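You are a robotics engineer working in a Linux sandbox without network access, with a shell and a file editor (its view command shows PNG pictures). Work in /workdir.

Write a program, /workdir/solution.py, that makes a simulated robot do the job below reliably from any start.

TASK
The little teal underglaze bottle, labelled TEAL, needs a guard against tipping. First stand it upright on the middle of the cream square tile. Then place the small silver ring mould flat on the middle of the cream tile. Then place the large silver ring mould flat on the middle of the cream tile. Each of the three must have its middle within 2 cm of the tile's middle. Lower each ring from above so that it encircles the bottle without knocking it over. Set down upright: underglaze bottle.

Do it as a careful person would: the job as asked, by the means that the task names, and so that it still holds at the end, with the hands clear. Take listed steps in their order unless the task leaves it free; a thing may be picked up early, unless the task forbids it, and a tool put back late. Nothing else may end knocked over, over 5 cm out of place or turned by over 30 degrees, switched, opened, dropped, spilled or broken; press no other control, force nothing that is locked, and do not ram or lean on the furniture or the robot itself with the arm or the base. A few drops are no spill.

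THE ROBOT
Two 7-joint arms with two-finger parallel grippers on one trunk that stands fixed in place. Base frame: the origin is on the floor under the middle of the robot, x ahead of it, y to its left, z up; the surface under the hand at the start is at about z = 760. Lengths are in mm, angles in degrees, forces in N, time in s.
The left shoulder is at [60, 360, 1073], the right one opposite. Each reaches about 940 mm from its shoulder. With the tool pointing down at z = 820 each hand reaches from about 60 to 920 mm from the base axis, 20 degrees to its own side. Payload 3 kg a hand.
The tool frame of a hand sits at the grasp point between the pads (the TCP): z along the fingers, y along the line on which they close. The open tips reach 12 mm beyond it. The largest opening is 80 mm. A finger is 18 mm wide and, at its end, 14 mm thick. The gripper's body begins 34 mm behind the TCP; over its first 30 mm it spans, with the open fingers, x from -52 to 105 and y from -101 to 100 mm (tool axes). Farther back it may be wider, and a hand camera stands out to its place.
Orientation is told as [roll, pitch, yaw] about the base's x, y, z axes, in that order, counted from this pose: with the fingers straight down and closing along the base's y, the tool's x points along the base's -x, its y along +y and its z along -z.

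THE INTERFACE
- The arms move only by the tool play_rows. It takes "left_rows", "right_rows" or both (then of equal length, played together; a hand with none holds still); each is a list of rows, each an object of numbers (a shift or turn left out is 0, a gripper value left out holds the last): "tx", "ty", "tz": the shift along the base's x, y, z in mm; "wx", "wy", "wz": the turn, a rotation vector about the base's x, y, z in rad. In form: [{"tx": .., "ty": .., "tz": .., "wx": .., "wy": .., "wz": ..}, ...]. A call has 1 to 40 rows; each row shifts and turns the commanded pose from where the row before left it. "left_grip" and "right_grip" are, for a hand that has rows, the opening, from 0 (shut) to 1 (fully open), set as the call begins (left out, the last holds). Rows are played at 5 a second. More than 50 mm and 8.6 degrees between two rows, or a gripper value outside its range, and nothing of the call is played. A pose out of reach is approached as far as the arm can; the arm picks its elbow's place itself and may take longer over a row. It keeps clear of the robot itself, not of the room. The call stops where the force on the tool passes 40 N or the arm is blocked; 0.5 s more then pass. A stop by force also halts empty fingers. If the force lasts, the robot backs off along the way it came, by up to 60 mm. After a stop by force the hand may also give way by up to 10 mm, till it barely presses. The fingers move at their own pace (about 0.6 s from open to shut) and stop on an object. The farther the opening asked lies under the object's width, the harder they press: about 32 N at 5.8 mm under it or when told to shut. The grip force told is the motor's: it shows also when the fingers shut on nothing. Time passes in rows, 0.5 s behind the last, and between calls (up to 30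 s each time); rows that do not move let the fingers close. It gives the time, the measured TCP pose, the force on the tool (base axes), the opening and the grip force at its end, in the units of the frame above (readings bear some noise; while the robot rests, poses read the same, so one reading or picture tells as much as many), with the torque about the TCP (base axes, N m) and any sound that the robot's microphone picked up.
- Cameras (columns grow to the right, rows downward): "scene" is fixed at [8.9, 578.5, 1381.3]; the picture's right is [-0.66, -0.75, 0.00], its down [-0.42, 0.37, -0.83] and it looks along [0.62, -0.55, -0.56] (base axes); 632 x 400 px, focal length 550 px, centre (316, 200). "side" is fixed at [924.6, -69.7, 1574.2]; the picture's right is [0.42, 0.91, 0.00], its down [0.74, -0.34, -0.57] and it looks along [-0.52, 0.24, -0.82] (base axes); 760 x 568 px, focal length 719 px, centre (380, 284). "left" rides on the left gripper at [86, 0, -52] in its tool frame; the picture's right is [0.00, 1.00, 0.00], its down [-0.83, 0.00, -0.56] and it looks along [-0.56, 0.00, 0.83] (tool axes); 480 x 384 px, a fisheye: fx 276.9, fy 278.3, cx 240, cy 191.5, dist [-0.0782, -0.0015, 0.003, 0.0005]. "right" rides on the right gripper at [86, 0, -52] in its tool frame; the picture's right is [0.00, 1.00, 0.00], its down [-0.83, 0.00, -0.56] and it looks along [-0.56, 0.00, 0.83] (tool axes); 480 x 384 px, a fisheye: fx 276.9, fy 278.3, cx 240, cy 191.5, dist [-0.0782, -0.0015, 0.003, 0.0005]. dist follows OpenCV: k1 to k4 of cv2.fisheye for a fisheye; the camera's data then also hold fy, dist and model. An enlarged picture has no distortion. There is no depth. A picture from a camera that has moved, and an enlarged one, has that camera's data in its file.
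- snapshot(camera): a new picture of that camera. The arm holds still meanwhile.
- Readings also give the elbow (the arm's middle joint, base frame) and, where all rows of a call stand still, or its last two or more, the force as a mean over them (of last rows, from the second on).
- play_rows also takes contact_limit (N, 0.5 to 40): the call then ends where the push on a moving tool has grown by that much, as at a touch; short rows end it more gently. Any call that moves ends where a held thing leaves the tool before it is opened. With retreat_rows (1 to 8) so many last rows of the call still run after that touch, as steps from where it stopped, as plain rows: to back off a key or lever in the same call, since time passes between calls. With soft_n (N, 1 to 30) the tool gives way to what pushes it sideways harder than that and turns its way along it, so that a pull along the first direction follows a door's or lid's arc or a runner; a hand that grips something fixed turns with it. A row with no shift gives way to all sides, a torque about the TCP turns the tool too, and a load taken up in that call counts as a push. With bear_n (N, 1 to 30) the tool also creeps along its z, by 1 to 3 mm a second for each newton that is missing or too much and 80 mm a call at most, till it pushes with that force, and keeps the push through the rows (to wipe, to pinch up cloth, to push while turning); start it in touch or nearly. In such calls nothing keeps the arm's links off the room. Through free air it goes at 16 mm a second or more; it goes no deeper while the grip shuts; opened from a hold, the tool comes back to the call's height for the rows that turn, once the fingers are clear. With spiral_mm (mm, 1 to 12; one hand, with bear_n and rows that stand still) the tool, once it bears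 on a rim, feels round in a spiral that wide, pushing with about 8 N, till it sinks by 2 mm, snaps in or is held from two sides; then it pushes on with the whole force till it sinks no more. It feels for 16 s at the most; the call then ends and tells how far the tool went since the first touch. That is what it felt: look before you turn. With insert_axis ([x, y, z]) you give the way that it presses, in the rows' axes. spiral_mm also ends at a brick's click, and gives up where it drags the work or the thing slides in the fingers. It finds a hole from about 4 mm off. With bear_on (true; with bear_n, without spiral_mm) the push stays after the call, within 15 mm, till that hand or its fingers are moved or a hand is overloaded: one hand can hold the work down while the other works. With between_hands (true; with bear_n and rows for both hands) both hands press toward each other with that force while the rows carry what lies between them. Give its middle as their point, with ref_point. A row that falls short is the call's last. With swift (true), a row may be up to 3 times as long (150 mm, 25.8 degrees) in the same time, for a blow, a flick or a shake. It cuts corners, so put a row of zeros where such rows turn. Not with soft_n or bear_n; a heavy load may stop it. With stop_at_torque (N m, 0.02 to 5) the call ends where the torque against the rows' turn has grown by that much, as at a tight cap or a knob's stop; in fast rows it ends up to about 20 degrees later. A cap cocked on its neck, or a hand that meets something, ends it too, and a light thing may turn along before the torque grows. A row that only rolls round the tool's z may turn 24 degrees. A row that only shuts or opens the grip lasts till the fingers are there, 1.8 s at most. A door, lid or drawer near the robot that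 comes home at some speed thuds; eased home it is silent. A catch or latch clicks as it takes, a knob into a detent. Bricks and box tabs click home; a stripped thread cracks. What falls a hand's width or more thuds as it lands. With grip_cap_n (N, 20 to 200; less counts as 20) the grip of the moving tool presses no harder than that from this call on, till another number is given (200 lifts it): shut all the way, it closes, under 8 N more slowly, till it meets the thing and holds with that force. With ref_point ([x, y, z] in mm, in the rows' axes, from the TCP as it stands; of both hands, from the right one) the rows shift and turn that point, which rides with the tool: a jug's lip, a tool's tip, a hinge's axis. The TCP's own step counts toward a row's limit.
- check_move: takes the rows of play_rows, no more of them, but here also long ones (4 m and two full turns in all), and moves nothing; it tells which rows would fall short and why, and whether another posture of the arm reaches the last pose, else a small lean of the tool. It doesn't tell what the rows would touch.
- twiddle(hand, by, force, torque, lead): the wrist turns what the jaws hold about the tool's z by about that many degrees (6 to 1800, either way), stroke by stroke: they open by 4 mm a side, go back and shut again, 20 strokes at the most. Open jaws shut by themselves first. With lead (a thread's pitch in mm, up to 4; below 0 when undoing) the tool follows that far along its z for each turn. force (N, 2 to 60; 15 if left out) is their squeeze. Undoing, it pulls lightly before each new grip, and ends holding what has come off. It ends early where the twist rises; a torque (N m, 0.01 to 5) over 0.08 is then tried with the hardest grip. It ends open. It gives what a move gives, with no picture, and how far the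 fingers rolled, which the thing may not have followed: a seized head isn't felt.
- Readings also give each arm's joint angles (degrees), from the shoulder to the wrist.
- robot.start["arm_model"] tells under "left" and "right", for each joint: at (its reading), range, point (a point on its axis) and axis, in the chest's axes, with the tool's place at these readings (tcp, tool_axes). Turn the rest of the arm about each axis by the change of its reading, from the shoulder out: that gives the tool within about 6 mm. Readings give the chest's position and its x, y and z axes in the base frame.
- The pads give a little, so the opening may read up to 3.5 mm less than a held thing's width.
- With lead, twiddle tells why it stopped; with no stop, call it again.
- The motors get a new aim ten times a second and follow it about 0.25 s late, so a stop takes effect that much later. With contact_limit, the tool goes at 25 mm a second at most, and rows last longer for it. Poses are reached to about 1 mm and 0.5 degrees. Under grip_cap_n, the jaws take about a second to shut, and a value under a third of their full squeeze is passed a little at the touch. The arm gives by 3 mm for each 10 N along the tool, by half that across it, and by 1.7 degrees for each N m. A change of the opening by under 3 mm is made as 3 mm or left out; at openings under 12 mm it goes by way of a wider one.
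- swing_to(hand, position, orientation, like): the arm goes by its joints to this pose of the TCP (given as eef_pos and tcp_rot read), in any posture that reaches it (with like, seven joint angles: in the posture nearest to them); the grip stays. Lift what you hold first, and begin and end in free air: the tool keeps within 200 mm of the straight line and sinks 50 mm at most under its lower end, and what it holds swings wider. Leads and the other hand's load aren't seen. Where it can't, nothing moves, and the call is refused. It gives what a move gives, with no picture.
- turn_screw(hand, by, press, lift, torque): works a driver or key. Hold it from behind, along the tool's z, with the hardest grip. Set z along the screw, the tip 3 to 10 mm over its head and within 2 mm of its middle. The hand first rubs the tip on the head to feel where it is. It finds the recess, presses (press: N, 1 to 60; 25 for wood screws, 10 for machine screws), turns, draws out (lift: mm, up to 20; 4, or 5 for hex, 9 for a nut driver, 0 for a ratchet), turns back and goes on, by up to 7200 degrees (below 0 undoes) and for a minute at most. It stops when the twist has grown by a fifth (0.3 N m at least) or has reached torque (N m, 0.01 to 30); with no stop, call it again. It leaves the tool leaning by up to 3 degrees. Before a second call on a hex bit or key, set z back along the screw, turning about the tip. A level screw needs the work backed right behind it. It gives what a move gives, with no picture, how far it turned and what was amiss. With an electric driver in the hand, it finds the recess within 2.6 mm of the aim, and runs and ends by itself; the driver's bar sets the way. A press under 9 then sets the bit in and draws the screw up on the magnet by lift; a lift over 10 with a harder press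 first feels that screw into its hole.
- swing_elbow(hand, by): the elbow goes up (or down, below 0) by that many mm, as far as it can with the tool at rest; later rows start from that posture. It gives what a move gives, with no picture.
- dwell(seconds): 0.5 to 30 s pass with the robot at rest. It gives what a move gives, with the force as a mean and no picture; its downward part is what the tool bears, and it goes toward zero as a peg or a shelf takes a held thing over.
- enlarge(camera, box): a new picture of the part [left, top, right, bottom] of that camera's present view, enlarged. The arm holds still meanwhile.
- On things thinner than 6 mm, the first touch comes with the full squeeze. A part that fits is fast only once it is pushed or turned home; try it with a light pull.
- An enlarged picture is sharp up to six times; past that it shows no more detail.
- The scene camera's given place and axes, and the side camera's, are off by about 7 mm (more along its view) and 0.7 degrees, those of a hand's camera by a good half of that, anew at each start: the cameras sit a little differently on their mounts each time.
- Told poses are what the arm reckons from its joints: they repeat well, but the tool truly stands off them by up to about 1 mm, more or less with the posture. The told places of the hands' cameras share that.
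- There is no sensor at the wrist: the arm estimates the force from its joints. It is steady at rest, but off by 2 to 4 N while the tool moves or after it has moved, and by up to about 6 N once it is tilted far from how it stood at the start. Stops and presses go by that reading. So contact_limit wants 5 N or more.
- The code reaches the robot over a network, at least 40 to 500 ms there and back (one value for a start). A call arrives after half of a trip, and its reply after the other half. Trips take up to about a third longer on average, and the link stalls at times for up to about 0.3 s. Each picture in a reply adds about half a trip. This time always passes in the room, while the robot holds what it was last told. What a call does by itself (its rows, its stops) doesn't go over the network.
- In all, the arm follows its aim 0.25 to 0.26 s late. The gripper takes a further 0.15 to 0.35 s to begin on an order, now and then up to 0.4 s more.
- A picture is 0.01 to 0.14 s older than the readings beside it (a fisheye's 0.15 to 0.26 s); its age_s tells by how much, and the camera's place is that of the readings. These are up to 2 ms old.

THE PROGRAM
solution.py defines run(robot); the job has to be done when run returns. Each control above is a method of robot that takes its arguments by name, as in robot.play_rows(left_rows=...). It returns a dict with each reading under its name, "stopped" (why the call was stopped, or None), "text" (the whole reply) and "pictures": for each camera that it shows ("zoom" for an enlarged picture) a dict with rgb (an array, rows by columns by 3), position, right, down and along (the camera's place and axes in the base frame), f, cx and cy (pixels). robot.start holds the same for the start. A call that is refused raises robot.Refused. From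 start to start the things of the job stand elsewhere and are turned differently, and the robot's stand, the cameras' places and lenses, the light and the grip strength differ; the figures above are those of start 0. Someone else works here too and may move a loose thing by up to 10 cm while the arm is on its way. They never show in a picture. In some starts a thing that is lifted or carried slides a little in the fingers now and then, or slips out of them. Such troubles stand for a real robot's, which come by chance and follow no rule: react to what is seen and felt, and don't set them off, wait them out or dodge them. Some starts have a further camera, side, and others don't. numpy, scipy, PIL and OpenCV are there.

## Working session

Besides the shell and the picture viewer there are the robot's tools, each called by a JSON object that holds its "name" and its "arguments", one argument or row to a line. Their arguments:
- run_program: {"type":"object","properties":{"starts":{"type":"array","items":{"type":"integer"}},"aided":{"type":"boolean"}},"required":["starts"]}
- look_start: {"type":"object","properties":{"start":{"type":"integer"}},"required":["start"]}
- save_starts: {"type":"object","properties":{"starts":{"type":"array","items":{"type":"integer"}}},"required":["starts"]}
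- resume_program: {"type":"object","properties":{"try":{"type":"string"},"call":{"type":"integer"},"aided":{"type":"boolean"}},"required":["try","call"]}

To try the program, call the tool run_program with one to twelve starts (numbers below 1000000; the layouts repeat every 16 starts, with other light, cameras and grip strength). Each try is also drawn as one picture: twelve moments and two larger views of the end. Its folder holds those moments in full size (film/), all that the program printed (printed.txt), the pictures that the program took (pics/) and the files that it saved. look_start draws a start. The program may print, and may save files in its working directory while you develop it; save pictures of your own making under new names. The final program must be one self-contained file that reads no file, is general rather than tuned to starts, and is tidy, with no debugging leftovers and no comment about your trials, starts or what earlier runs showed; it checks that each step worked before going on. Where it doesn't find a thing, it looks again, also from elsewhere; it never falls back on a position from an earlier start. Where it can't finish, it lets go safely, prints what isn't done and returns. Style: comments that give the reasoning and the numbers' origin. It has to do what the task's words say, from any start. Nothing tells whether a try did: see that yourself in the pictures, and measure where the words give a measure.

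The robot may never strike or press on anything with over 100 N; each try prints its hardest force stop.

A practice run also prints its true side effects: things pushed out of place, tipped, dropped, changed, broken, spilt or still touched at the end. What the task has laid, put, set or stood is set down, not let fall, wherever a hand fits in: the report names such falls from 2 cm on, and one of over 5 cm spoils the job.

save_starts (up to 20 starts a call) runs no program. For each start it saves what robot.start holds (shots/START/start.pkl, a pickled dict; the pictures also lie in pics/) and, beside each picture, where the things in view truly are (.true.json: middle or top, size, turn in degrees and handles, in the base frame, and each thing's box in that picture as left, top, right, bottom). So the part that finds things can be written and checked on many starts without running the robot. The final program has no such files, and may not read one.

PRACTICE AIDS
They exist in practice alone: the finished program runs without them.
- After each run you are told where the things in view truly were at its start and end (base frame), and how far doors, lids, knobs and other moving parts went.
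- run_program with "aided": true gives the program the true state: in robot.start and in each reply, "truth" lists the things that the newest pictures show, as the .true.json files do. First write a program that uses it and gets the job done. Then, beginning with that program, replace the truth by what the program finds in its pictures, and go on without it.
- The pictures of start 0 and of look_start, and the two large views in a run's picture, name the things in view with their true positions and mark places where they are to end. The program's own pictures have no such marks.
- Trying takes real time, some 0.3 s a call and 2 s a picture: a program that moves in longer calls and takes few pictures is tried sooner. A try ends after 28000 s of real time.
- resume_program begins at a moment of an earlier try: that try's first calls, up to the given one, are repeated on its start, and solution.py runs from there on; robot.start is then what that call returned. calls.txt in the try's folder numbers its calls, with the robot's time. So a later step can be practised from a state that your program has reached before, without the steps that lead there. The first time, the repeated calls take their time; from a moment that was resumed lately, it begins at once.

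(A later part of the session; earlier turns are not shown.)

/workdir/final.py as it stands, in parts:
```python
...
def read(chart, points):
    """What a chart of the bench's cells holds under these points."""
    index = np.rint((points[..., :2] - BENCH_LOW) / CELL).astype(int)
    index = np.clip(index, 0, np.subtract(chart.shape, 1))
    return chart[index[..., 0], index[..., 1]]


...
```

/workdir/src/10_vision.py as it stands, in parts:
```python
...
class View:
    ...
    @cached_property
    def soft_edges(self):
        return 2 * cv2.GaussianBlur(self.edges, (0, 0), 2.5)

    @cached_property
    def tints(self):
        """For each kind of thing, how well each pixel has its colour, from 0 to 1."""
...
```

```bash
cd /workdir && cat src/40_job.py; cat dev.py
```

```text
# --------------------------------------------------------------------- the job

ORDER = (BOTTLE, SMALL, LARGE)

# The hand's lowest corner hangs 17 mm under the TCP, so a grip 27 mm up clears the bench
# by 10 mm. The bottle is gripped above its middle, and so hangs upright by itself.
GRIP_HEIGHT = {BOTTLE: 45.0, SMALL: 27.0, LARGE: 27.0}
SHORT_OF_AXIS = 5.0  # still well on the pads, and the palm stays 7 mm off the cap
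LOOK_Z = 920.0  # the hand then clears the bottle on the tile by over 50 mm

STATIONS = ((510, 100), (710, 270), REST)  # from where each hand surveys the bench
SEARCH_LOW, SEARCH_HIGH = np.array([420.0, -640.0]), np.array([960.0, 640.0])

# In a close view, the edges match by 0.5 to 0.9 at a thing's true place (rings by 0.7
# or more) and by under 0.3 elsewhere. Wide views need the colour too, so theirs is a score.
CONFIRMED = {BOTTLE: 0.36, SMALL: 0.56, LARGE: 0.56, TILE: 0.36}
PLAUSIBLE = {BOTTLE: 0.4, SMALL: 0.6, LARGE: 0.6, TILE: 0.6}

TOLERANCE = 16.0  # the task's 20 mm, less the error of measuring
CENTRED = 8.0  # a bottle this near the middle leaves the large ring wholly on the tile
CRAMPED = 12.0  # the cost of a plan in which the hand may touch something
MOST_ROUNDS = 20


@dataclass
class Plan:
    """A way to move a thing. Its cost is endless where no arm reaches."""

    kind: str
    cost: float = np.inf
    arm: Arm = None
    posture: int = 1
    pick_heading: float = 0.0
    put_heading: float = 0.0
    spot: Thing = None  # where it is set aside, if it doesn't go to the tile


def grip_place(thing, heading):
    return thing.at(GRIP_HEIGHT[thing.kind]) - SHORT_OF_AXIS * flat(heading)


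class Job:
    def __init__(self, robot):
        self.robot = robot
        self.arms = [Arm(robot, "left"), Arm(robot, "right")]
        self.things = {}
        self.bench = None
        self.measured = set()  # things whose pose comes from a close view
        self.set_down = set()  # things set on the tile; one that merely fell there doesn't count
        self.tries = dict.fromkeys(ORDER, 0)
        self.doubted = []  # things that the survey found, but a close look did not

    # Looking

    def survey(self, offset):
        """Look over the bench with both hands, from their stations moved by this offset."""
        views = []
        for arm in self.arms:
            for station in STATIONS:
                arm.go_high(station if station == REST else np.add(station, offset))
                views.append(arm.look())
        self.bench = Bench(views)
        for kind in (TILE, BOTTLE, LARGE, SMALL):
            self.find(views, kind, SEARCH_LOW, SEARCH_HIGH)
        for thing in self.things.values():
            self.bench.forget(thing)

    def find(self, views, kind, low, high):
        """Note where a thing stands in these wide views, or forget it if they don't show it."""
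        known = self.things.pop(kind, None)

        def unmoved(thing):  # wide views err by up to 6 mm
            return known is not None and apart(known.foot, thing.foot) < 8

        def belief(thing):
            score = thing.score
            score -= 0.2 * sum(d.kind == kind and apart(d.foot, thing.foot) < 15 for d in self.doubted)
            if unmoved(thing):
                return score + 0.15
            if kind == SMALL and LARGE in self.things:  # half of a large rim looks like a small one
                score -= 0.15 * (apart(self.things[LARGE].foot, thing.foot) < RADIUS[LARGE])
            return score

        best = max(locate(views, kind, low, high, self.things.get(TILE), [known] if known else [],
                          self.things.get(BOTTLE)), key=belief, default=None)
        if best is None or belief(best) < PLAUSIBLE[kind]:
            self.measured.discard(kind)
        elif kind in self.measured and unmoved(best):
            self.things[kind] = known  # what was measured close up is worth more
        else:
            self.measured.discard(kind)
            self.things[kind] = best

    def confirm(self, view, kind, slack=4, **hidden):
        """Measure a thing anew in a close view; False if it isn't where it was thought to be."""
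        thing = self.things[kind]
        if kind != BOTTLE:
            hidden.setdefault("bottle", self.things.get(BOTTLE))
        thing = fit_closely(view, thing, slack, **hidden)
        if kind in (SMALL, LARGE) and thing.edge < CONFIRMED[kind]:  # it may lean on something
            leaning = fit(view, thing, (2, 2, 3), (6, 6, 0), **hidden)
            if leaning.edge > thing.edge + 0.15 and TABLE_Z - 3 < leaning.lowest < TILE_Z + 3:
                thing = leaning
        if thing.edge < CONFIRMED[kind]:
            self.measured.discard(kind)
            return False
        self.things[kind] = thing
        self.measured.add(kind)
        return True

    def check_load(self, arm):
        """See how the load lies in the hand now, since it may have slid. Returns the view."""
        kind = arm.load.kind
        if not arm.holding:
            raise Setback(f"the {kind} is not in the hand")
        view = arm.look(arm.position, 55)
        expected = arm.carried()
        best = fit(view, expected, (2, 2, 3))
        if kind != BOTTLE:  # both rims of a ring are in sight, which tells how it leans
            leaning = fit(view, best, (1, 1, 2), (4, 4, 0))
            best = leaning if leaning.edge > best.edge + 0.05 else best
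        if best.edge < 0.6:
            hinge = arm.axes[:, 1]
            for tilt in (0, 15, -15, 30, -30):
                turn = Rotation.from_rotvec(tilt * hinge, degrees=True).as_matrix()
                for slide in (0, 10, 20, 30):
                    start = expected.moved(-slide * UP, turn, arm.position)
                    other = fit(view, start, (3, 3, 4), (4 * abs(hinge) if tilt else (0, 0, 0)))
                    if other.score > best.score + 0.05:
                        best = other
        if best.edge < 0.4:
            raise Setback(f"I can't see how the {kind} lies in the hand")
        arm.hold(best)
        return view

    # Deciding

    def in_place(self, kind):
        if kind not in self.measured & self.set_down or TILE not in self.things:
            return False
        thing = self.things[kind]
        # Until a ring is round it, the bottle is easily set down a second time.
        strict = kind == BOTTLE and self.tries[BOTTLE] < 3 and not self.tries[SMALL]
        return (thing.tilt < 5 and abs(thing.foot[2] - TILE_Z) < 5
                and apart(thing.foot, self.things[TILE].foot) < (CENTRED if strict else TOLERANCE))

    def open_steps(self):
        return [kind for kind in ORDER if not self.in_place(kind)]

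    @staticmethod
    def guides(kind):
        """What a thing is centred on: the tile, or whatever it has to pass over."""
        return ORDER[:ORDER.index(kind)] or (TILE,)

    def goal(self, kind):
        place = np.mean([self.things[guide].foot for guide in self.guides(kind)], 0)
        return standing(kind, place, TILE_Z)

    def next_move(self, kind):
        """The plan for the move that comes next toward placing this thing."""
        for needed in (TILE, kind):
            if needed not in self.things:
                raise Setback(f"I can't find the {needed}")
        thing, goal = self.things[kind], self.goal(kind)
        for other in ORDER[:ORDER.index(kind):-1]:  # a later ring may be in the way
            ring = self.things.get(other)
            if ring and (apart(ring.foot, thing.foot) < RADIUS[other]
                         or apart(ring.foot, goal.foot) < RADIUS[other] + RADIUS[kind] + 15):
                return self.plan_aside(ring, goal)
        plan = self.plan(thing, goal)
        if plan.cost > CRAMPED:  # one arm may bring it nearer, and the other take it on
            relay = self.plan_aside(thing, goal)
            plan = relay if relay.cost < plan.cost - 5 else plan
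        return plan

    def room(self, *without):
        return Room(self.bench, [t for kind, t in self.things.items() if kind not in without])

    def nested(self, thing):
        """The thing's kind, and whatever stands inside it."""
        return [thing.kind, *(kind for kind in ORDER if kind in self.things
                              and apart(self.things[kind].foot, thing.foot) < RADIUS[thing.kind])]

    @staticmethod
    def best_heading(arm, posture, thing, room):
        """The cost and heading of the roomiest way for this hand to hold a thing there."""
        options = [(np.inf, 0.0)]
        for twist in range(25, 91, 5):
            if arm.reaches(thing.foot, twist):
                heading = arm.heading_at(thing.foot, posture * twist)
                points = arm.body(grip_place(thing, heading), heading, WORK_LEAN, posture)
                # All else equal: an easy wrist, and a hand that comes from the bench's front.
                ease = abs(twist - 40) / 30 + max(abs(heading) - 45, 0) / 20
                options.append((room.crowding(points) + ease, heading))
        return min(options)

    def plan(self, thing, goal):
        """The roomiest way for one arm to take a thing to a goal."""
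        ends = [(end, self.room(*self.nested(end))) for end in (thing, goal)]
        plans = []
        for arm in self.arms:
            for posture in POSTURES:
                pick, put = (self.best_heading(arm, posture, *end) for end in ends)
                stretch = max(apart(end.foot, arm.shoulder) for end, _ in ends)
                cost = pick[0] + put[0] + (posture != 1) + max(stretch - 750, 0) / 50
                plans.append(Plan(thing.kind, cost, arm, posture, pick[1], put[1]))
        return min(plans, key=lambda plan: plan.cost)

    def free_spots(self, kind, near, arms):
        """Bare places in reach of these arms, the roomy ones near a point first."""
        taken = self.bench.clutter + heights(t for k, t in self.things.items() if k != kind) > 0
        space = np.minimum(CELL * ndimage.distance_transform_edt(~taken), self.bench.from_edge)
        cells, space = CELLS[::4, ::4].reshape(-1, 3), space[::4, ::4].ravel()
        cost = np.linalg.norm(cells - near, axis=1) + 4 * np.maximum(RADIUS[kind] + 80 - space, 0)
        return [standing(kind, cells[i], TABLE_Z) for i in np.argsort(cost)
                if space[i] > RADIUS[kind] + 15 and all(arm.reaches(cells[i], 60) for arm in arms)]

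    def plan_aside(self, thing, goal):
        """A plan to set a thing down near its goal, where both arms reach it."""
        plans = [Plan(thing.kind)]
        for rank, spot in enumerate(self.free_spots(thing.kind, goal.foot, self.arms)[:30]):
            there, onward = self.plan(thing, spot), self.plan(spot, goal)
            plans.append(replace(there, cost=there.cost + onward.cost + rank / 10, spot=spot))
        return min(plans, key=lambda plan: plan.cost)

    # Moving

    def travel(self, arm, place, heading, room, lean=WORK_LEAN, step=15.0):
        """Go straight to a place, but higher wherever the hand or its load needs that.

        A load is kept low all the way, so that it can't fall far.
        """
        count = int(apart(arm.aim, place) / 12 + abs(heading - arm.heading) / 4) + 2
        path = np.linspace([*arm.aim, arm.heading, arm.lean], [*place, heading, lean], count)
        safe = [pose[2] + room.lift(self.moving_points(arm, pose)) for pose in path]
        if arm.load is not None:
            path[1:-1, 2] = TABLE_Z
        path[:, 2] = np.maximum(path[:, 2], ndimage.maximum_filter1d(safe, 3))
        arm.follow(path, step)

    @staticmethod
    def moving_points(arm, pose):
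        points = arm.body(pose[:3], *pose[3:], arm.posture)
        if arm.load is None:
            return points
        load = arm.carried(pose[:3], tool_axes(*pose[3:]))
        return np.vstack([points, load.foot, load.rims])

    def look_closely(self, arm, thing, heading):
        """A view of the thing from just behind and above, where its side shows too."""
        place = thing.foot - 60 * flat(heading)
        self.travel(arm, [*place[:2], LOOK_Z], heading, self.room(), step=35)
        return arm.look(thing.middle, 90)

    def pick(self, arm, kind, heading):
        # It may be moved while the hand comes, so look once more at the last moment.
        room = self.room(*self.nested(self.things[kind]))
        hover = grip_place(self.things[kind], heading) + 45 * UP
        self.travel(arm, hover - 20 * flat(heading), heading, room)
        if not self.confirm(arm.look(self.things[kind].at(HEIGHT[kind]), 70), kind):
            raise Setback(f"the {kind} is no longer where I saw it")
        place = grip_place(self.things[kind], heading)
        self.travel(arm, place + 45 * UP, heading, room)
        self.set_down.discard(kind)
        if not arm.shift(place - arm.aim, step=6, contact=8):
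            raise Setback(f"the hand met something on its way down to the {kind}")
        arm.grip(0)
        arm.hold(self.things.pop(kind))
        self.measured.discard(kind)
        if not arm.holding:
            raise Setback(f"the jaws missed the {kind}")
        # Lift until it is seen to be clear: it may stay behind and slide in the fingers.
        for _ in range(4):
            lift = self.room().lift(arm.carried().rims)
            if lift < 4:
                break
            arm.shift(lift * UP, step=10)
            self.check_load(arm)

    def carry(self, arm, goal, heading):
        """Bring the load over the goal, as upright as the hand can lean and as low as is safe."""
        axis = arm.load.axes[:, 2]
        # Leaning further, the hand would meet the bench; leaning less, the cap.
        lean = float(np.clip(bearing((-axis[2], axis[0])), 50, 70 if goal.kind == BOTTLE else 61))
        place = goal.middle - arm.carried(np.zeros(3), tool_axes(heading, lean)).middle
        room = self.room()
        place[2] += room.lift(self.moving_points(arm, np.array([*place, heading, lean])))
        self.travel(arm, place, heading, room, lean)

    def aim_at_goal(self, arm, heading):
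        """Carry the load over its goal, and centre it on what the camera sees past it."""
        kind = arm.load.kind
        for _ in range(4):
            self.carry(arm, self.goal(kind), heading)
            view = self.check_load(arm)
            hidden = dict(bottle=arm.carried(), lowest=FINGER_SLOPE) if kind == BOTTLE else {}
            if not all([self.confirm(view, guide, **hidden) for guide in self.guides(kind)]):
                self.find_goal_again(arm, kind)
            elif arm.carried().tilt < 6 and self.room().lift(arm.carried().rims) < 12:
                arm.shift((self.goal(kind).middle - arm.carried().middle) * [1, 1, 0], step=5)
                return
        raise Setback(f"I can't line the {kind} up with its place")

    def find_goal_again(self, arm, kind):
        """Step back and look for what may have been moved by up to 100 mm."""
        around = self.things[TILE].foot[:2]
        self.travel(arm, arm.aim - 130 * flat(arm.heading), arm.heading, self.room(), arm.lean)
        views = [arm.look()]
        earlier = ORDER[:ORDER.index(kind)]
        last_seen = dict(self.things)
        for other in (TILE, *earlier):
            self.find(views, other, around - 130, around + 130)
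        ready = TILE in self.things and all(self.in_place(other) for other in earlier)
        self.things = {**last_seen, **self.things}
        if not ready:
            raise Setback(f"the place for the {kind} has changed")

    @staticmethod
    def lower(arm, level):
        """Lower the load until it stands. Returns how far above this level that seems to be."""
        def gap():
            return arm.carried().lowest - level

        # The force reading drifts by up to 4 N, so an early stop has to come twice to count.
        # A stop takes effect 6 mm late: aim just past the level, and then on in short steps.
        for _ in range(6):
            before = gap()
            touched = not arm.shift(-(max(before, 0) + 3) * UP, step=5, contact=6)
            touched |= arm.position[2] - arm.aim[2] > 1.3  # held up by more than a pose's error
            if not arm.holding:
                raise Setback(f"the {arm.load.kind} left the hand")
            if touched and (gap() < 3 or gap() > before - 3) or gap() < -7:
                break
        return gap()

    def put(self, arm, heading):
        """Set the load down at its goal; let go only once it is felt to stand on the tile."""
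        kind = arm.load.kind
        for _ in range(3):
            self.aim_at_goal(arm, heading)
            # A load that slid stands early. One that is caught on another stands 32 mm up or more.
            if self.lower(arm, TILE_Z) < 15:
                break
        else:
            raise Setback(f"the {kind} does not go down to the tile")
        self.release(arm)
        self.set_down.add(kind)
        self.tries[kind] += 1
        view = self.look_closely(arm, self.things[kind], heading)
        for other in (TILE, *ORDER[:ORDER.index(kind) + 1]):
            self.confirm(view, other)

    def put_aside(self, arm, spot, heading):
        self.carry(arm, spot, heading)
        self.lower(arm, TABLE_Z)
        self.release(arm)

    def release(self, arm):
        """Let go, and draw the fingers back and up from the thing."""
        if arm.holding:
            foot = arm.carried().foot
            self.things[arm.load.kind] = standing(arm.load.kind, foot,
                                                  support(self.things.get(TILE), foot))
        arm.let_go()
        arm.shift(45 * UP - 15 * flat(arm.heading), step=10)

    def move(self, plan):
        arm, kind, rough = plan.arm, plan.kind, self.things[plan.kind]
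        if np.isinf(plan.cost):
            raise Setback(f"I can't reach the {kind} and its place")
        arm.take_posture(plan.posture)
        if not self.confirm(self.look_closely(arm, rough, plan.pick_heading), kind, slack=6):
            self.doubted.append(rough)
            raise Setback(f"the {kind} is not where I saw it")
        if plan.spot is not None:
            self.pick(arm, kind, plan.pick_heading)
            self.put_aside(arm, plan.spot, plan.put_heading)
        elif not self.in_place(kind):  # it may have lacked only this close look
            self.pick(arm, kind, plan.pick_heading)
            self.put(arm, plan.put_heading)

    def clear(self, arm):
        """Get the hand empty and back to rest, whatever state a step left it in."""
        if arm.holding:
            room = self.room()
            spots = self.free_spots(arm.load.kind, arm.carried().foot, [arm])[:20]
            options = [(*self.best_heading(arm, arm.posture, spot, room), spot) for spot in spots]
            if options:
                _, heading, spot = min(options, key=lambda option: round(option[0] / 3))
                self.put_aside(arm, spot, heading)
            else:
                self.lower(arm, TABLE_Z)
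        if arm.width < OPEN - 3:
            self.release(arm)
        arm.load = None
        if arm.aim[2] < LOOK_Z:
            arm.shift((LOOK_Z - arm.aim[2]) * UP, step=20)
        arm.rest()


def run(robot):
    job = Job(robot)
    setbacks = 0
    for _ in range(MOST_ROUNDS):
        try:
            for arm in job.arms:
                job.clear(arm)
            for arm in job.arms:
                if arm.mount is None:
                    arm.measure_camera()
                    arm.rest()
            # After each setback in a row, look from somewhat different places.
            job.survey(40 * flat(110 * setbacks)[:2] * (setbacks > 0))
            if not job.open_steps():
                print("Done: the bottle stands on the tile inside both rings.")
                return
            job.move(job.next_move(job.open_steps()[0]))
            setbacks = 0
        except (Setback, robot.Refused) as setback:
            print(f"Looking again: {setback}.")
            setbacks += 1
            if setbacks > 6:
                break
    for arm in 2 * job.arms:  # a second go, should the first be stopped
        with suppress(Setback, robot.Refused):
            job.clear(arm)
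    print("Not done: " + ", ".join(job.open_steps()) + ".")


# ---- development harness (not part of the final program)
import pickle, sys, traceback
LOG=[]; TRUE={}; _f=open('full.txt','w')
_N={'underglaze bottle':BOTTLE,'bisque tile':TILE,'small ring mould':SMALL,'large ring mould':LARGE}
_K={BOTTLE:'b',TILE:'t',SMALL:'s',LARGE:'l'}
_print=print
def say(*a): _f.write(' '.join(map(str,a))+'\n'); _f.flush()
def print(*a): say('PRINT',*a); _print(*a)
def _i(v): return str(np.round(np.asarray(v,float)).astype(int).tolist()).replace(' ','')
def _t(t):
    if t is None: return 'None'
    s=f'{_K[t.kind]}{_i(t.foot)}'+(f't{t.tilt:.0f}' if t.tilt>1 else '')
    if t.kind in TRUE:
        T=TRUE[t.kind]; s+=f"d{_i(t.at(38 if t.kind==BOTTLE else HEIGHT[t.kind]/2)-T['centre'])}"+(f"T{T['tilt']}" if T['tilt']%180 else '')
    return s+f' {t.edge:.2f}/{t.colour:.1f}'
class _R:
    def __init__(s,r): s.r=r; s.start=r.start; s.Refused=r.Refused; s.note(r.start)
    def note(s,rep):
        s.clock=rep.get('clock',getattr(s,'clock',0) if 'clock' in s.__dict__ else 0)
        for t in rep.get('truth',[]):
            if t['name'] in _N and 'centre' in t:
                k=_N[t['name']]; o=TRUE.get(k)
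                if o and not k in HELD and np.linalg.norm(np.subtract(o['centre'],t['centre']))>6: say(f'  !! {k} moved',o['centre'],t['centre'],t['tilt'])
                TRUE[k]=t
    def __getattr__(s,n):
        def f(**kw):
            rep=getattr(s.r,n)(**kw); s.note(rep); CALLS[0]+=1
            if rep.get('stopped'): say('   stop:',rep['stopped'][11:].replace('the force on the tool changed by as much as was asked','touch')[:70])
            for k in rep:
                if 'sound' in k or 'heard' in k: say('   ',k,rep[k])
            return rep
        return f
HELD=set(); CALLS=[0]
def _wrap(cls,name,after=None,before=None):
    f=getattr(cls,name)
    def g(self,*a,**k):
        if before: before(self,*a,**k)
        r=f(self,*a,**k)
        if after: after(r,self,*a,**k)
        return r
    setattr(cls,name,g)
def _look(v,arm,*a):
    tag=sys._getframe(2).f_code.co_name
    LOG.append(dict(tag=tag,hand=arm.name,pic=v.picture,mount=v.mount if hasattr(v,'mount') else arm.mount,truth=dict(TRUE),call=CALLS[0],load=arm.load and (arm.load.kind,arm.load.foot,arm.load.axes),read={k:x for k,x in arm.reply.items() if k not in('pictures','truth','text')}))
_wrap(Arm,'look',_look)
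_wrap(Arm,'hold',lambda r,a,t:(HELD.add(t.kind),say(f'   #{len(LOG)-1} hold',_t(t),'in',_i(a.load.foot@tool_axes(0,55).T),'w',a.width,'F',_i(a.reply[a.name+'_ft_force']))))
_wrap(Arm,'let_go',lambda r,a:HELD.clear())
_wrap(Arm,'measure_camera',lambda r,a:say('mount',a.name,a.mount and a.mount[0].round(1)))
_wrap(Job,'survey',lambda r,j,o:say(f'{j.robot.clock:.0f}s c{CALLS[0]} #{len(LOG)-1} survey',' | '.join(_t(t) for t in j.things.values()),'open',[_K[k] for k in j.open_steps()]))
_wrap(Job,'confirm',lambda r,j,v,k,**kw:say(f'   #{len(LOG)-1} {sys._getframe(2).f_code.co_name}',_t(j.things[k]) if r else 'NOT '+k))
_wrap(Job,'move',None,lambda j,p:say('move',p.kind,p.arm and p.arm.name,p.posture,round(p.pick_heading),round(p.put_heading),'cost',round(p.cost,1),p.spot and _t(p.spot)))
_lo=Job.lower
def _lower(arm,level):
    g=_lo(arm,level); say(f'   lowered gap {g:.1f}',_t(arm.carried())); return g
Job.lower=staticmethod(_lower)
MOST_ROUNDS=10
_run=run
def run(robot):
    try: _run(_R(robot))
    except BaseException: say(traceback.format_exc()); raise
    finally: pickle.dump(LOG,open('log.pkl','wb'))
```

```bash
cd /workdir && cat t17.py; echo ------; cat t16.py; echo -----; cat util.py ev.py; echo ----; cat summ.py; cat runs/014_start44/full.txt; cat runs/014_start34/full.txt
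```

```text
from ev import *
inv={v:k for k,v in KEY.items()}
L=log('014_start34'); ims=[]
for i in (23,30):
    e=L[i]; v=View(e['pic'],e['mount']); T={k:true_thing(inv[k],t) for k,t in e['truth'].items()}
    s=standing(SMALL,(671,-240),760)
    for st in (T[SMALL],s,*(s.moved(6*flat(a)) for a in(0,120,240))):
        f=fit(v,st,(6,6,0),bottle=T[BOTTLE]); print(i,st.foot,f.foot,round(f.edge,2),Outline(v,st).share, Outline(v,st).match(np.zeros((1,3)),np.eye(3)[None],v.edges))
    ims.append(draw(v,[T[SMALL]])); ims.append((np.clip(np.linalg.norm(v.soft_edges,axis=2),0,1)[...,None]*np.ones(3)*255).astype(np.uint8))
montage(ims[:2],'viz/a.png',2)
------
from ev import *
import sys, collections
rng=np.random.default_rng(0)
inv={v:k for k,v in KEY.items()}
S=collections.defaultdict(list); F=collections.defaultdict(list)
for d in sorted(glob.glob('runs/'+sys.argv[1])):
  run=d[5:]; L=log(run); remount(L)
  for i,e in enumerate(L):
    if e['tag'] not in('look_closely','pick','check_load'): continue
    v=View(e['pic'],e['mount']); T={k:true_thing(inv[k],t) for k,t in e['truth'].items()}
    for k,t in T.items():
        u=v.project(t.middle)
        if np.linalg.norm(u-v.size/2)>0.25*v.size[0] or not v.shows(t.middle): continue
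        hid={} if k==BOTTLE else dict(bottle=T.get(BOTTLE))
        if e['tag']=='check_load':
            if k==e['load'][0] or apart(t.foot,tool_of(e)[0])>20 or (k==TILE)!=(e['load'][0]==BOTTLE): continue
            if k==TILE: hid['lowest']=FINGER_SLOPE
        if e['tag']=='pick' and k==TILE: continue
        f=fit_closely(v,t.moved(flat(rng.uniform(0,360))*rng.uniform(0,9)),5,**hid)
        g=fit_closely(v,t.moved(flat(rng.uniform(0,360))*rng.uniform(22,60)),5,**hid)
        key=(inv[k],e['tag'][:5],sum(apart(o.foot,t.foot)<20 for o in T.values()))
        S[key].append((f.edge,apart(f.foot,t.foot)))
        if apart(g.foot,t.foot)>6: F[key].append(g.edge)
        if apart(f.foot,t.foot)>4 or f.edge<.45: print('bad',run,i,key,f.edge,f.foot-t.foot)
for k in sorted(S): a=np.array(S[k]); print(k,len(a),'edge min/med',a[:,0].min().round(2),np.median(a[:,0]).round(2),'err max',a[:,1].max().round(1),'false',np.sort(F[k])[-3:])
-----
import pickle, json, glob, numpy as np, cv2, os
def load(s):
    return pickle.load(open(f'/workdir/shots/{s}/start.pkl','rb'))
def truth(s):
    T={}
    for f in glob.glob(f'/workdir/shots/{s}/pics/*.true.json'):
        for t in json.load(open(f))['things']:
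            T.setdefault(t['name'],t)
    return T
def montage(files, out, cols=3, size=None):
    ims=[cv2.imread(f) if isinstance(f,str) else f for f in files]
    h=max(i.shape[0] for i in ims); w=max(i.shape[1] for i in ims)
    if size: 
        ims=[cv2.resize(i,None,fx=min(size[0]/i.shape[1],size[1]/i.shape[0]),fy=min(size[0]/i.shape[1],size[1]/i.shape[0]),interpolation=cv2.INTER_AREA) for i in ims]; w,h=size
    rows=(len(ims)+cols-1)//cols
    M=np.zeros((rows*h,cols*w,3),np.uint8)
    for k,i in enumerate(ims):
        i=i[:h,:w]; M[k//cols*h:k//cols*h+i.shape[0],k%cols*w:k%cols*w+i.shape[1]]=i
    cv2.imwrite(out,M)
def pic(path):
    p=json.load(open(path[:-4]+'.json'))
    for k in ('position','right','down','along','dist'):
        if k in p: p[k]=np.array(p[k])
    p['rgb']=cv2.imread(path)[:,:,::-1].copy(); return p
def log(run): return pickle.load(open(glob.glob(f'/workdir/runs/{run}*/log.pkl')[0],'rb'))
def lab(e,extra=''):
    im=e['pic']['rgb'][:,:,::-1].copy(); cv2.putText(im,e['tag']+' '+e['hand'][0]+' '+extra,(4,18),0,0.6,(255,0,0),2); return im
from util import *
import time
exec(open('src/00_head.py').read()+open('src/10_vision.py').read())
KEY=dict(b=BOTTLE,s=SMALL,l=LARGE,t=TILE)
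np.set_printoptions(precision=2,suppress=True,linewidth=200)
def true_thing(k,t):
    c=t['centre']; return standing(KEY[k],c,t['foot_top_z'][0],t['yaw'])
def draw(view,things):
    im=view.picture['rgb'][:,:,::-1].copy()
    for t in things:
        for u in view.project(Outline(view,t).points): cv2.circle(im,(int(u[0]*16+8),int(u[1]*16+8)),10,(0,0,255),-1,cv2.LINE_AA,4)
    return im
def pad_mount(e,PAD=(2.7,39.0,89.4)):
    p=e['pic']; v=cv2.GaussianBlur(p['rgb'].max(2).astype(np.float32),(0,0),1); b=[]
    for s in (-1,1):
        c=np.array([s*45,41.5,91.]); u=np.array([p['cx'],p['cy']])+p['f']*c[:2]/c[2]; r=int(p['f']*.22)
        x0,y0=max(0,int(u[0])-r),max(0,int(u[1])-r); w=v[y0:int(u[1])+r,x0:int(u[0])+r]
        if w.size==0: return
        lo,hi=np.percentile(w,[10,65]); m=(w<lo+.4*(hi-lo)).astype(np.uint8)
        m=cv2.morphologyEx(cv2.morphologyEx(m,cv2.MORPH_CLOSE,np.ones((5,5))),cv2.MORPH_OPEN,np.ones((5,5)))
        n,l,st,ce=cv2.connectedComponentsWithStats(m); i=1+np.argmax(st[1:,4])
        b.append([(ce[i][0]+x0-p['cx'])/p['f'],(ce[i][1]+y0-p['cy'])/p['f'],st[i,3]/p['f']])
        if st[i,0]+x0==0: return
    b=np.array(b); d=(e['read'][e['hand']+'_gripper_width']+2*PAD[0])/np.linalg.norm(b[1,:2]-b[0,:2])
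    if (abs(b[:,2]*d-23)>1.2).any(): return
    roll=Rotation.from_euler('z',np.arctan2(*(b[1,:2]-b[0,:2])[::-1])).as_matrix()
    return np.array([0,PAD[1],PAD[2]])-roll.T@(np.r_[b[:,:2].mean(0),1]*d),roll
def old_runs():
    for r in ['004']+[f'005_start{s}' for s in range(1,7)]:
        L=log(r); M={}
        for e in L:
            if e['tag'].endswith('hover') and e['hand'] not in M:
                m=pad_mount(e)
                if m: M[e['hand']]=m
        yield r,L,M
NM=dict(b='underglaze bottle',t='bisque tile',s='small ring mould',l='large ring mould')
DBG=[]
def tool_of(e):
    h=e['hand']; r=e['read']
    return np.array(r[h+'_eef_pos']),Rotation.from_euler('xyz',r[h+'_tcp_rot'],degrees=True).as_matrix()@np.diag([-1.,1,-1])
def remount(L):
    M={}
    for h in('left','right'):
        E=[e for e in L if e['tag']=='measure_camera' and e['hand']==h]
        light=np.max([cv2.GaussianBlur(e['pic']['rgb'].max(2).astype(np.float32),(0,0),1) for e in E],0)
        p,A=tool_of(E[-1]); M[h]=camera_mount(View(E[-1]['pic']),light,p+A@PAD_MIDDLE)
    for e in L:
        if M[e['hand']] is not None and e['tag']!='measure_camera': e['mount']=M[e['hand']]
    return M
----
import sys,glob,re,os
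for d in sorted(glob.glob(f'runs/{sys.argv[1]}*'),key=lambda d:int(d.split('start')[1])):
    f=d+'/full.txt'
    if not os.path.exists(f): print(d,'no log'); continue
    L=open(f).read().splitlines(); out=[]
    for l in L:
        bad=any(k in l for k in('Looking','!!','NOT','Not done','Error','sound'))
        if l.startswith('mount') and 'None' in l: bad=True
        if 'stop:' in l and 'touch' not in l: bad=True
        m=re.search(r'in \[(-?\d+),(-?\d+),(-?\d+)\]',l)
        if m:
            x,y,z=map(int,m.groups())
            if abs(x-5)>4 or abs(y)>3 or min(abs(z+27),abs(z+45))>4: bad=True
        if l.startswith('move'):
            if float(re.search(r'cost (\S+)',l).group(1))>8 or not l.endswith('None'): bad=True
        elif 'survey' in l:
            if l.count('|')<3: bad=True
            for e in re.findall(r'd\[(-?\d+),(-?\d+),(-?\d+)\]',l):
                if max(abs(int(v)) for v in e)>6: bad=True
        else:
            for e in re.findall(r'd\[(-?\d+),(-?\d+),(-?\d+)\]',l):
                if max(abs(int(v)) for v in e)>4: bad=True
        m=re.search(r'gap (\S+)',l)
        if m and not -2.5<float(m.group(1))<3: bad=True
        if bad: out.append(l[:190])
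    print('==',d,sum(l.startswith('move') for l in L),'moves',L[-1][:16]); print('\n'.join(out[:int(sys.argv[2]) if len(sys.argv)>2 else 14]))
mount left [ 0.5  1.  -0.8]
mount right [-3.6  1.4  1.8]
48s c32 #11 survey t[774,-194,760]d[1,0,0] 0.61/1.0 | b[652,21,760]d[2,1,0] 0.44/0.7 | l[604,321,760]d[0,2,0] 0.57/1.0 | s[707,-326,760]d[1,0,0] 0.63/1.0 open ['b', 's', 'l']
move teal bottle right 1 -7 -27 cost 0.0 None
   #12 move b[650,19,760]d[0,-1,0] 0.60/0.8
   #13 pick b[650,19,760]d[0,-1,0] 0.77/1.0
   #13 hold b[650,19,760]d[0,0,0] 0.77/1.0 in [5,0,-45] w 34.2 F [-1,2,-1]
   #14 hold b[629,17,765]t16d[-10,-1,2] 0.84/0.0 in [-16,-5,-59] w 32.8 F [0,2,-3]
   #15 hold b[642,12,757]t7d[-3,-4,-3] 0.75/0.0 in [-1,-9,-84] w 28.7 F [-2,2,-2]
   #16 hold b[642,12,780]t7d[-4,-4,-3] 0.69/0.0 in [-2,-9,-85] w 28.7 F [-1,2,-4]
   #17 hold b[772,-196,789]t6d[-4,-3,-5]T5 0.68/0.0 in [-1,-8,-85] w 28.7 F [-3,3,-2]
   #17 aim_at_goal t[772,-196,760]d[-1,-2,0] 0.73/1.0
   lowered gap -5.0 b[771,-199,766]t6d[-5,-3,-5]T5 0.00/0.0
   #18 put t[771,-193,760]d[-2,1,0] 0.66/1.0
   #18 put b[780,-196,769]d[1,-1,0] 0.57/0.7
115s c71 #24 survey t[771,-193,760]d[-2,1,0] 0.66/1.0 | b[780,-196,769]d[1,-1,0] 0.57/0.7 | l[604,321,760]d[0,2,0] 0.57/1.0 | s[707,-326,760]d[1,0,0] 0.63/1.0 open ['b', 's', 'l']
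move teal bottle right 1 -27 -27 cost 0.0 None
   #25 move b[780,-196,769]d[1,-1,0] 0.58/0.7
   #26 pick b[779,-195,769]d[0,0,0] 0.77/1.0
   #26 hold b[779,-195,769]d[0,0,0] 0.77/1.0 in [5,0,-45] w 33.3 F [-2,2,-1]
   #27 hold b[778,-195,787]d[-1,0,-1] 0.80/0.0 in [5,0,-45] w 33.3 F [-1,2,-3]
   #28 hold b[771,-193,788]d[0,-1,0] 0.81/0.0 in [5,-1,-45] w 33.3 F [-1,1,-2]
   #28 aim_at_goal t[772,-195,760]d[-1,-1,0] 0.71/1.0
   stop: row 5 (right hand): touch; the commanded pose now lies on the row's li
   lowered gap -0.3 b[772,-195,769]d[-1,0,0] 0.00/0.0
   #29 put t[771,-193,760]d[-2,1,0] 0.69/1.0
   #29 put b[774,-196,769]d[2,-1,0] 0.47/1.0
170s c105 #35 survey t[771,-193,760]d[-2,1,0] 0.69/1.0 | b[774,-196,769]d[2,-1,0] 0.47/1.0 | l[604,322,760]d[0,3,0] 0.56/1.0 | s[708,-326,760]d[2,0,0] 0.62/1.0 open ['s', 'l']
move small ring right 1 -32 -27 cost 1.4 None
   #36 move s[705,-327,760]d[-1,-1,0] 0.81/1.0
   #37 pick s[706,-326,760]d[0,0,0] 0.81/1.0
   #37 hold s[706,-326,760]d[1,1,0] 0.81/1.0 in [5,1,-27] w 49.0 F [-1,2,1]
   #38 hold s[705,-327,779]d[0,0,1] 0.73/0.9 in [6,0,-27] w 49.0 F [-2,2,-1]
   #39 hold s[773,-196,867]t2d[0,0,1]T2 0.75/1.0 in [6,-1,-27] w 49.0 F [-2,-1,-2]
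   #39 aim_at_goal b[772,-195,769]d[0,0,0] 0.67/0.0
   stop: row 20 (right hand): touch; the commanded pose now lies on the row's l
   lowered gap 0.4 s[771,-196,770]t2d[-1,0,0]T2 0.00/0.0
   #40 put t[770,-193,760]d[-3,1,0] 0.70/1.0
   #40 put b[772,-195,769]d[0,0,0] 0.64/0.8
   #40 put s[772,-196,769]d[-1,0,0] 0.72/0.6
234s c139 #46 survey t[770,-193,760]d[-3,1,0] 0.70/1.0 | b[772,-195,769]d[0,0,0] 0.64/0.8 | l[604,322,760]d[0,3,0] 0.58/1.0 | s[772,-196,769]d[-1,0,0] 0.72/0.6 open ['l']
move large ring left 1 36 6 cost 0.0 l[670,-50,760]d[66,-369,0] 0.00/0.0
   #47 move l[604,320,760]d[0,1,0] 0.79/1.0
   #48 pick l[604,319,760]d[0,0,0] 0.76/1.0
   #48 hold l[604,319,760]d[0,0,0] 0.76/1.0 in [5,0,-27] w 69.0 F [-3,0,2]
   #49 hold l[604,319,779]d[0,0,0] 0.76/1.0 in [4,0,-27] w 69.0 F [-3,0,0]
   stop: row 5 (left hand): touch; the commanded pose now lies on the row's lin
   lowered gap -0.5 l[670,-50,760]d[0,1,0] 0.00/0.0
297s c169 #55 survey t[770,-193,760]d[-3,1,0] 0.70/1.0 | b[772,-195,769]d[0,0,0] 0.64/0.8 | l[670,-48,760]d[0,3,0] 0.52/0.9 | s[772,-196,769]d[-1,0,0] 0.72/0.6 open ['l']
move large ring right 1 -13 -27 cost 0.0 None
   #56 move l[670,-51,760]d[0,0,0] 0.81/1.0
   #57 pick l[670,-52,760]d[0,-1,0] 0.78/1.0
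   #57 hold l[670,-52,760]d[0,-1,0] 0.78/1.0 in [5,-1,-27] w 67.9 F [-2,2,0]
   #58 hold l[670,-52,778]d[0,-1,1] 0.75/1.0 in [6,-1,-27] w 67.9 F [-1,2,-2]
   #59 hold l[772,-195,867]d[0,-1,1] 0.78/1.0 in [6,-1,-27] w 67.9 F [-2,3,-2]
   #59 aim_at_goal b[772,-195,769]d[0,0,0] 0.87/0.0
   #59 aim_at_goal s[774,-196,769]d[1,0,0] 0.73/0.0
   stop: row 21 (right hand): touch; the commanded pose now lies on the row's l
   lowered gap 0.0 l[774,-195,769]d[0,0,0] 0.00/0.0
   #60 put t[773,-195,760]d[0,-1,0] 0.66/0.8
   #60 put b[773,-195,769]d[1,0,0] 0.68/0.9
   #60 put s[773,-196,769]d[0,0,0] 0.77/0.3
   #60 put l[773,-196,769]d[0,-1,0] 0.78/0.4
361s c202 #66 survey t[773,-195,760]d[0,-1,0] 0.66/0.8 | b[773,-195,769]d[1,0,0] 0.68/0.9 | l[773,-196,769]d[0,-1,0] 0.78/0.4 | s[773,-196,769]d[0,0,0] 0.77/0.3 open []
PRINT Done: the bottle stands on the tile inside both rings.
mount left [-2.3  2.3  0.5]
mount right [ 5.  -0.2 -5.1]
46s c32 #11 survey t[605,34,760]d[3,0,0] 0.59/1.0 | b[653,169,760]d[3,-1,0] 0.53/0.6 | l[678,278,760]d[2,-3,0] 0.57/1.0 | s[671,-240,760]d[2,-2,0] 0.55/1.0 open ['b', 's', 'l']
move teal bottle left 1 22 9 cost 0.0 None
   #12 move b[651,169,760]d[1,-1,0] 0.57/0.8
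   #13 pick b[650,170,760]d[0,0,0] 0.70/1.0
   #13 hold b[650,170,760]d[0,1,0] 0.70/1.0 in [5,0,-45] w 33.8 F [-1,5,2]
   #14 hold b[649,169,778]d[-1,0,0] 0.73/0.0 in [4,1,-46] w 33.8 F [-2,5,0]
   #15 hold b[605,34,787]d[-1,0,0] 0.75/0.0 in [5,1,-46] w 33.8 F [-1,6,1]
   #15 aim_at_goal t[601,33,760]d[-1,-1,0] 0.76/1.0
   stop: row 5 (left hand): touch; the commanded pose now lies on the row's lin
   lowered gap -0.4 b[602,33,769]d[0,0,0] 0.00/0.0
   #16 put t[602,33,760]d[0,-1,0] 0.60/1.0
   #16 put b[602,32,769]d[0,-1,0] 0.59/0.7
103s c66 #22 survey t[602,33,760]d[0,-1,0] 0.60/1.0 | b[602,32,769]d[0,-1,0] 0.59/0.7 | l[679,278,760]d[3,-3,0] 0.57/1.0 | s[671,-240,760]d[2,-2,0] 0.55/1.0 open ['s', 'l']
move small ring right 1 -79 -4 cost 6.5 None
   #23 move NOT small ring
PRINT Looking again: the small ring is not where I saw it.
135s c82 #29 survey t[602,33,760]d[0,-1,0] 0.60/1.0 | b[602,32,769]d[0,-1,0] 0.59/0.7 | l[678,279,760]d[2,-2,0] 0.60/1.0 | s[672,-238,760]d[3,0,0] 0.56/1.0 open ['s', 'l']
move small ring right 1 -79 -4 cost 6.0 None
   #30 move NOT small ring
PRINT Looking again: the small ring is not where I saw it.
167s c98 #36 survey t[602,33,760]d[0,-1,0] 0.60/1.0 | b[602,32,769]d[0,-1,0] 0.59/0.7 | l[678,280,760]d[2,-1,0] 0.58/1.0 open ['s', 'l']
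PRINT Looking again: I can't find the small ring.
194s c112 #42 survey t[602,33,760]d[0,-1,0] 0.60/1.0 | b[602,32,769]d[0,-1,0] 0.59/0.7 | l[679,277,760]d[3,-4,0] 0.56/1.0 | s[602,30,769]d[-67,268,9] 0.38/0.8 open ['s', 'l']
move small ring left 1 9 9 cost 0.0 None
   #43 move NOT small ring
PRINT Looking again: the small ring is not where I saw it.
227s c128 #49 survey t[602,33,760]d[0,-1,0] 0.60/1.0 | b[602,32,769]d[0,-1,0] 0.59/0.7 | l[679,279,760]d[3,-2,0] 0.61/1.0 open ['s', 'l']
PRINT Looking again: I can't find the small ring.
252s c142 #55 survey t[602,33,760]d[0,-1,0] 0.60/1.0 | b[602,32,769]d[0,-1,0] 0.59/0.7 | l[678,280,760]d[2,-1,0] 0.58/1.0 open ['s', 'l']
PRINT Looking again: I can't find the small ring.
278s c156 #61 survey t[602,33,760]d[0,-1,0] 0.60/1.0 | b[602,32,769]d[0,-1,0] 0.59/0.7 | l[679,282,760]d[3,1,0] 0.54/1.0 open ['s', 'l']
PRINT Looking again: I can't find the small ring.
PRINT Not done: small ring, large ring.
```

```bash
cd /workdir && nproc && python3 - <<'E'
import re
s=open('src/10_vision.py').read()
s=s.replace('''    def soft_edges(self):
        return 2 * cv2.GaussianBlur(self.edges, (0, 0), 2.5)
''','''    def soft_edges(self):
        """Blurred edges, less their wider surroundings: a shadow's broad slope then drops out."""
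        narrow, wide = (cv2.GaussianBlur(self.edges, (0, 0), blur) for blur in (2.5, 8))
        return 2 * (narrow - wide)
''')
open('src/10_vision.py','w').write(s)
E
python3 t17.py; (time python3 t16.py '01[234]*') 2>&1 | tail -30
```

```text
2
23 [ 669. -238.  760.] [ 670.06 -238.75  760.  ] 0.79 1.0 (array([0.41]), array([0.94]))
23 [ 671. -240.  760.] [ 670.02 -238.76  760.  ] 0.77 1.0 (array([0.45]), array([0.85]))
23 [ 677. -240.  760.] [ 670.03 -238.76  760.  ] 0.77 1.0 (array([0.15]), array([0.62]))
23 [ 668.  -234.8  760. ] [ 670.03 -238.75  760.  ] 0.77 1.0 (array([0.41]), array([0.81]))
23 [ 668.  -245.2  760. ] [ 670.03 -238.76  760.  ] 0.77 1.0 (array([0.18]), array([0.65]))
30 [ 669. -238.  760.] [ 670.11 -238.26  760.  ] 0.79 1.0 (array([0.43]), array([0.93]))
30 [ 671. -240.  760.] [ 670.11 -238.26  760.  ] 0.79 1.0 (array([0.47]), array([0.76]))
30 [ 677. -240.  760.] [ 670.11 -238.25  760.  ] 0.78 1.0 (array([0.17]), array([0.62]))
30 [ 668.  -234.8  760. ] [ 670.11 -238.25  760.  ] 0.79 1.0 (array([0.4]), array([0.84]))
30 [ 668.  -245.2  760. ] [ 670.11 -238.27  760.  ] 0.78 1.0 (array([0.16]), array([0.69]))
bad 014_start32 13 ('s', 'pick', 1) 0.35006817787859623 [17.31  6.79  0.  ]
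('b', 'check', 3) 30 edge min/med 0.58 0.69 err max 1.9 false [0.23 0.28 0.31]
('b', 'check', 4) 29 edge min/med 0.84 0.87 err max 1.7 false [0.06 0.08 0.12]
('b', 'look_', 1) 28 edge min/med 0.54 0.59 err max 2.7 false [0.19 0.27 0.28]
('b', 'look_', 2) 31 edge min/med 0.46 0.59 err max 2.1 false [0.24 0.26 0.32]
('b', 'look_', 3) 29 edge min/med 0.58 0.66 err max 2.0 false [0.27 0.3  0.44]
('b', 'look_', 4) 29 edge min/med 0.58 0.68 err max 2.2 false [0.24 0.27 0.47]
('b', 'pick', 1) 28 edge min/med 0.63 0.7 err max 1.7 false [0.26 0.27 0.3 ]
('b', 'pick', 2) 1 edge min/med 0.75 0.75 err max 0.6 false [0.19]
('b', 'pick', 3) 1 edge min/med 0.69 0.69 err max 0.2 false [0.15]
('b', 'pick', 4) 1 edge min/med 0.71 0.71 err max 0.5 false []
('l', 'look_', 1) 32 edge min/med 0.68 0.79 err max 2.2 false [0.15 0.45 0.53]
('l', 'look_', 4) 29 edge min/med 0.68 0.77 err max 2.7 false [0.44 0.49 0.5 ]
('l', 'pick', 1) 33 edge min/med 0.53 0.76 err max 2.4 false [0.2  0.25 0.39]
('l', 'pick', 4) 1 edge min/med 0.75 0.75 err max 0.8 false [0.15]
('s', 'check', 4) 29 edge min/med 0.63 0.68 err max 5.0 false [0.23 0.23 0.28]
('s', 'look_', 1) 32 edge min/med 0.7 0.78 err max 2.2 false [0.48 0.48 0.52]
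('s', 'look_', 3) 29 edge min/med 0.67 0.73 err max 1.9 false [0.33 0.35 0.42]
('s', 'look_', 4) 29 edge min/med 0.75 0.77 err max 2.9 false [0.42 0.46 0.5 ]
('s', 'pick', 1) 30 edge min/med 0.35 0.8 err max 18.6 false [0.24 0.31 0.4 ]
('s', 'pick', 3) 1 edge min/med 0.84 0.84 err max 1.0 false [0.18]
('s', 'pick', 4) 1 edge min/med 0.84 0.84 err max 0.8 false []
('t', 'check', 2) 30 edge min/med 0.61 0.73 err max 3.2 false [0.28 0.29 0.38]
('t', 'look_', 2) 31 edge min/med 0.6 0.68 err max 3.2 false [0.34 0.37 0.44]
('t', 'look_', 3) 29 edge min/med 0.62 0.67 err max 2.8 false [0.09 0.25 0.28]
('t', 'look_', 4) 29 edge min/med 0.59 0.64 err max 2.6 false [0.32 0.36 0.39]

real	3m19.762s
user	3m18.852s
sys	0m0.464s
```

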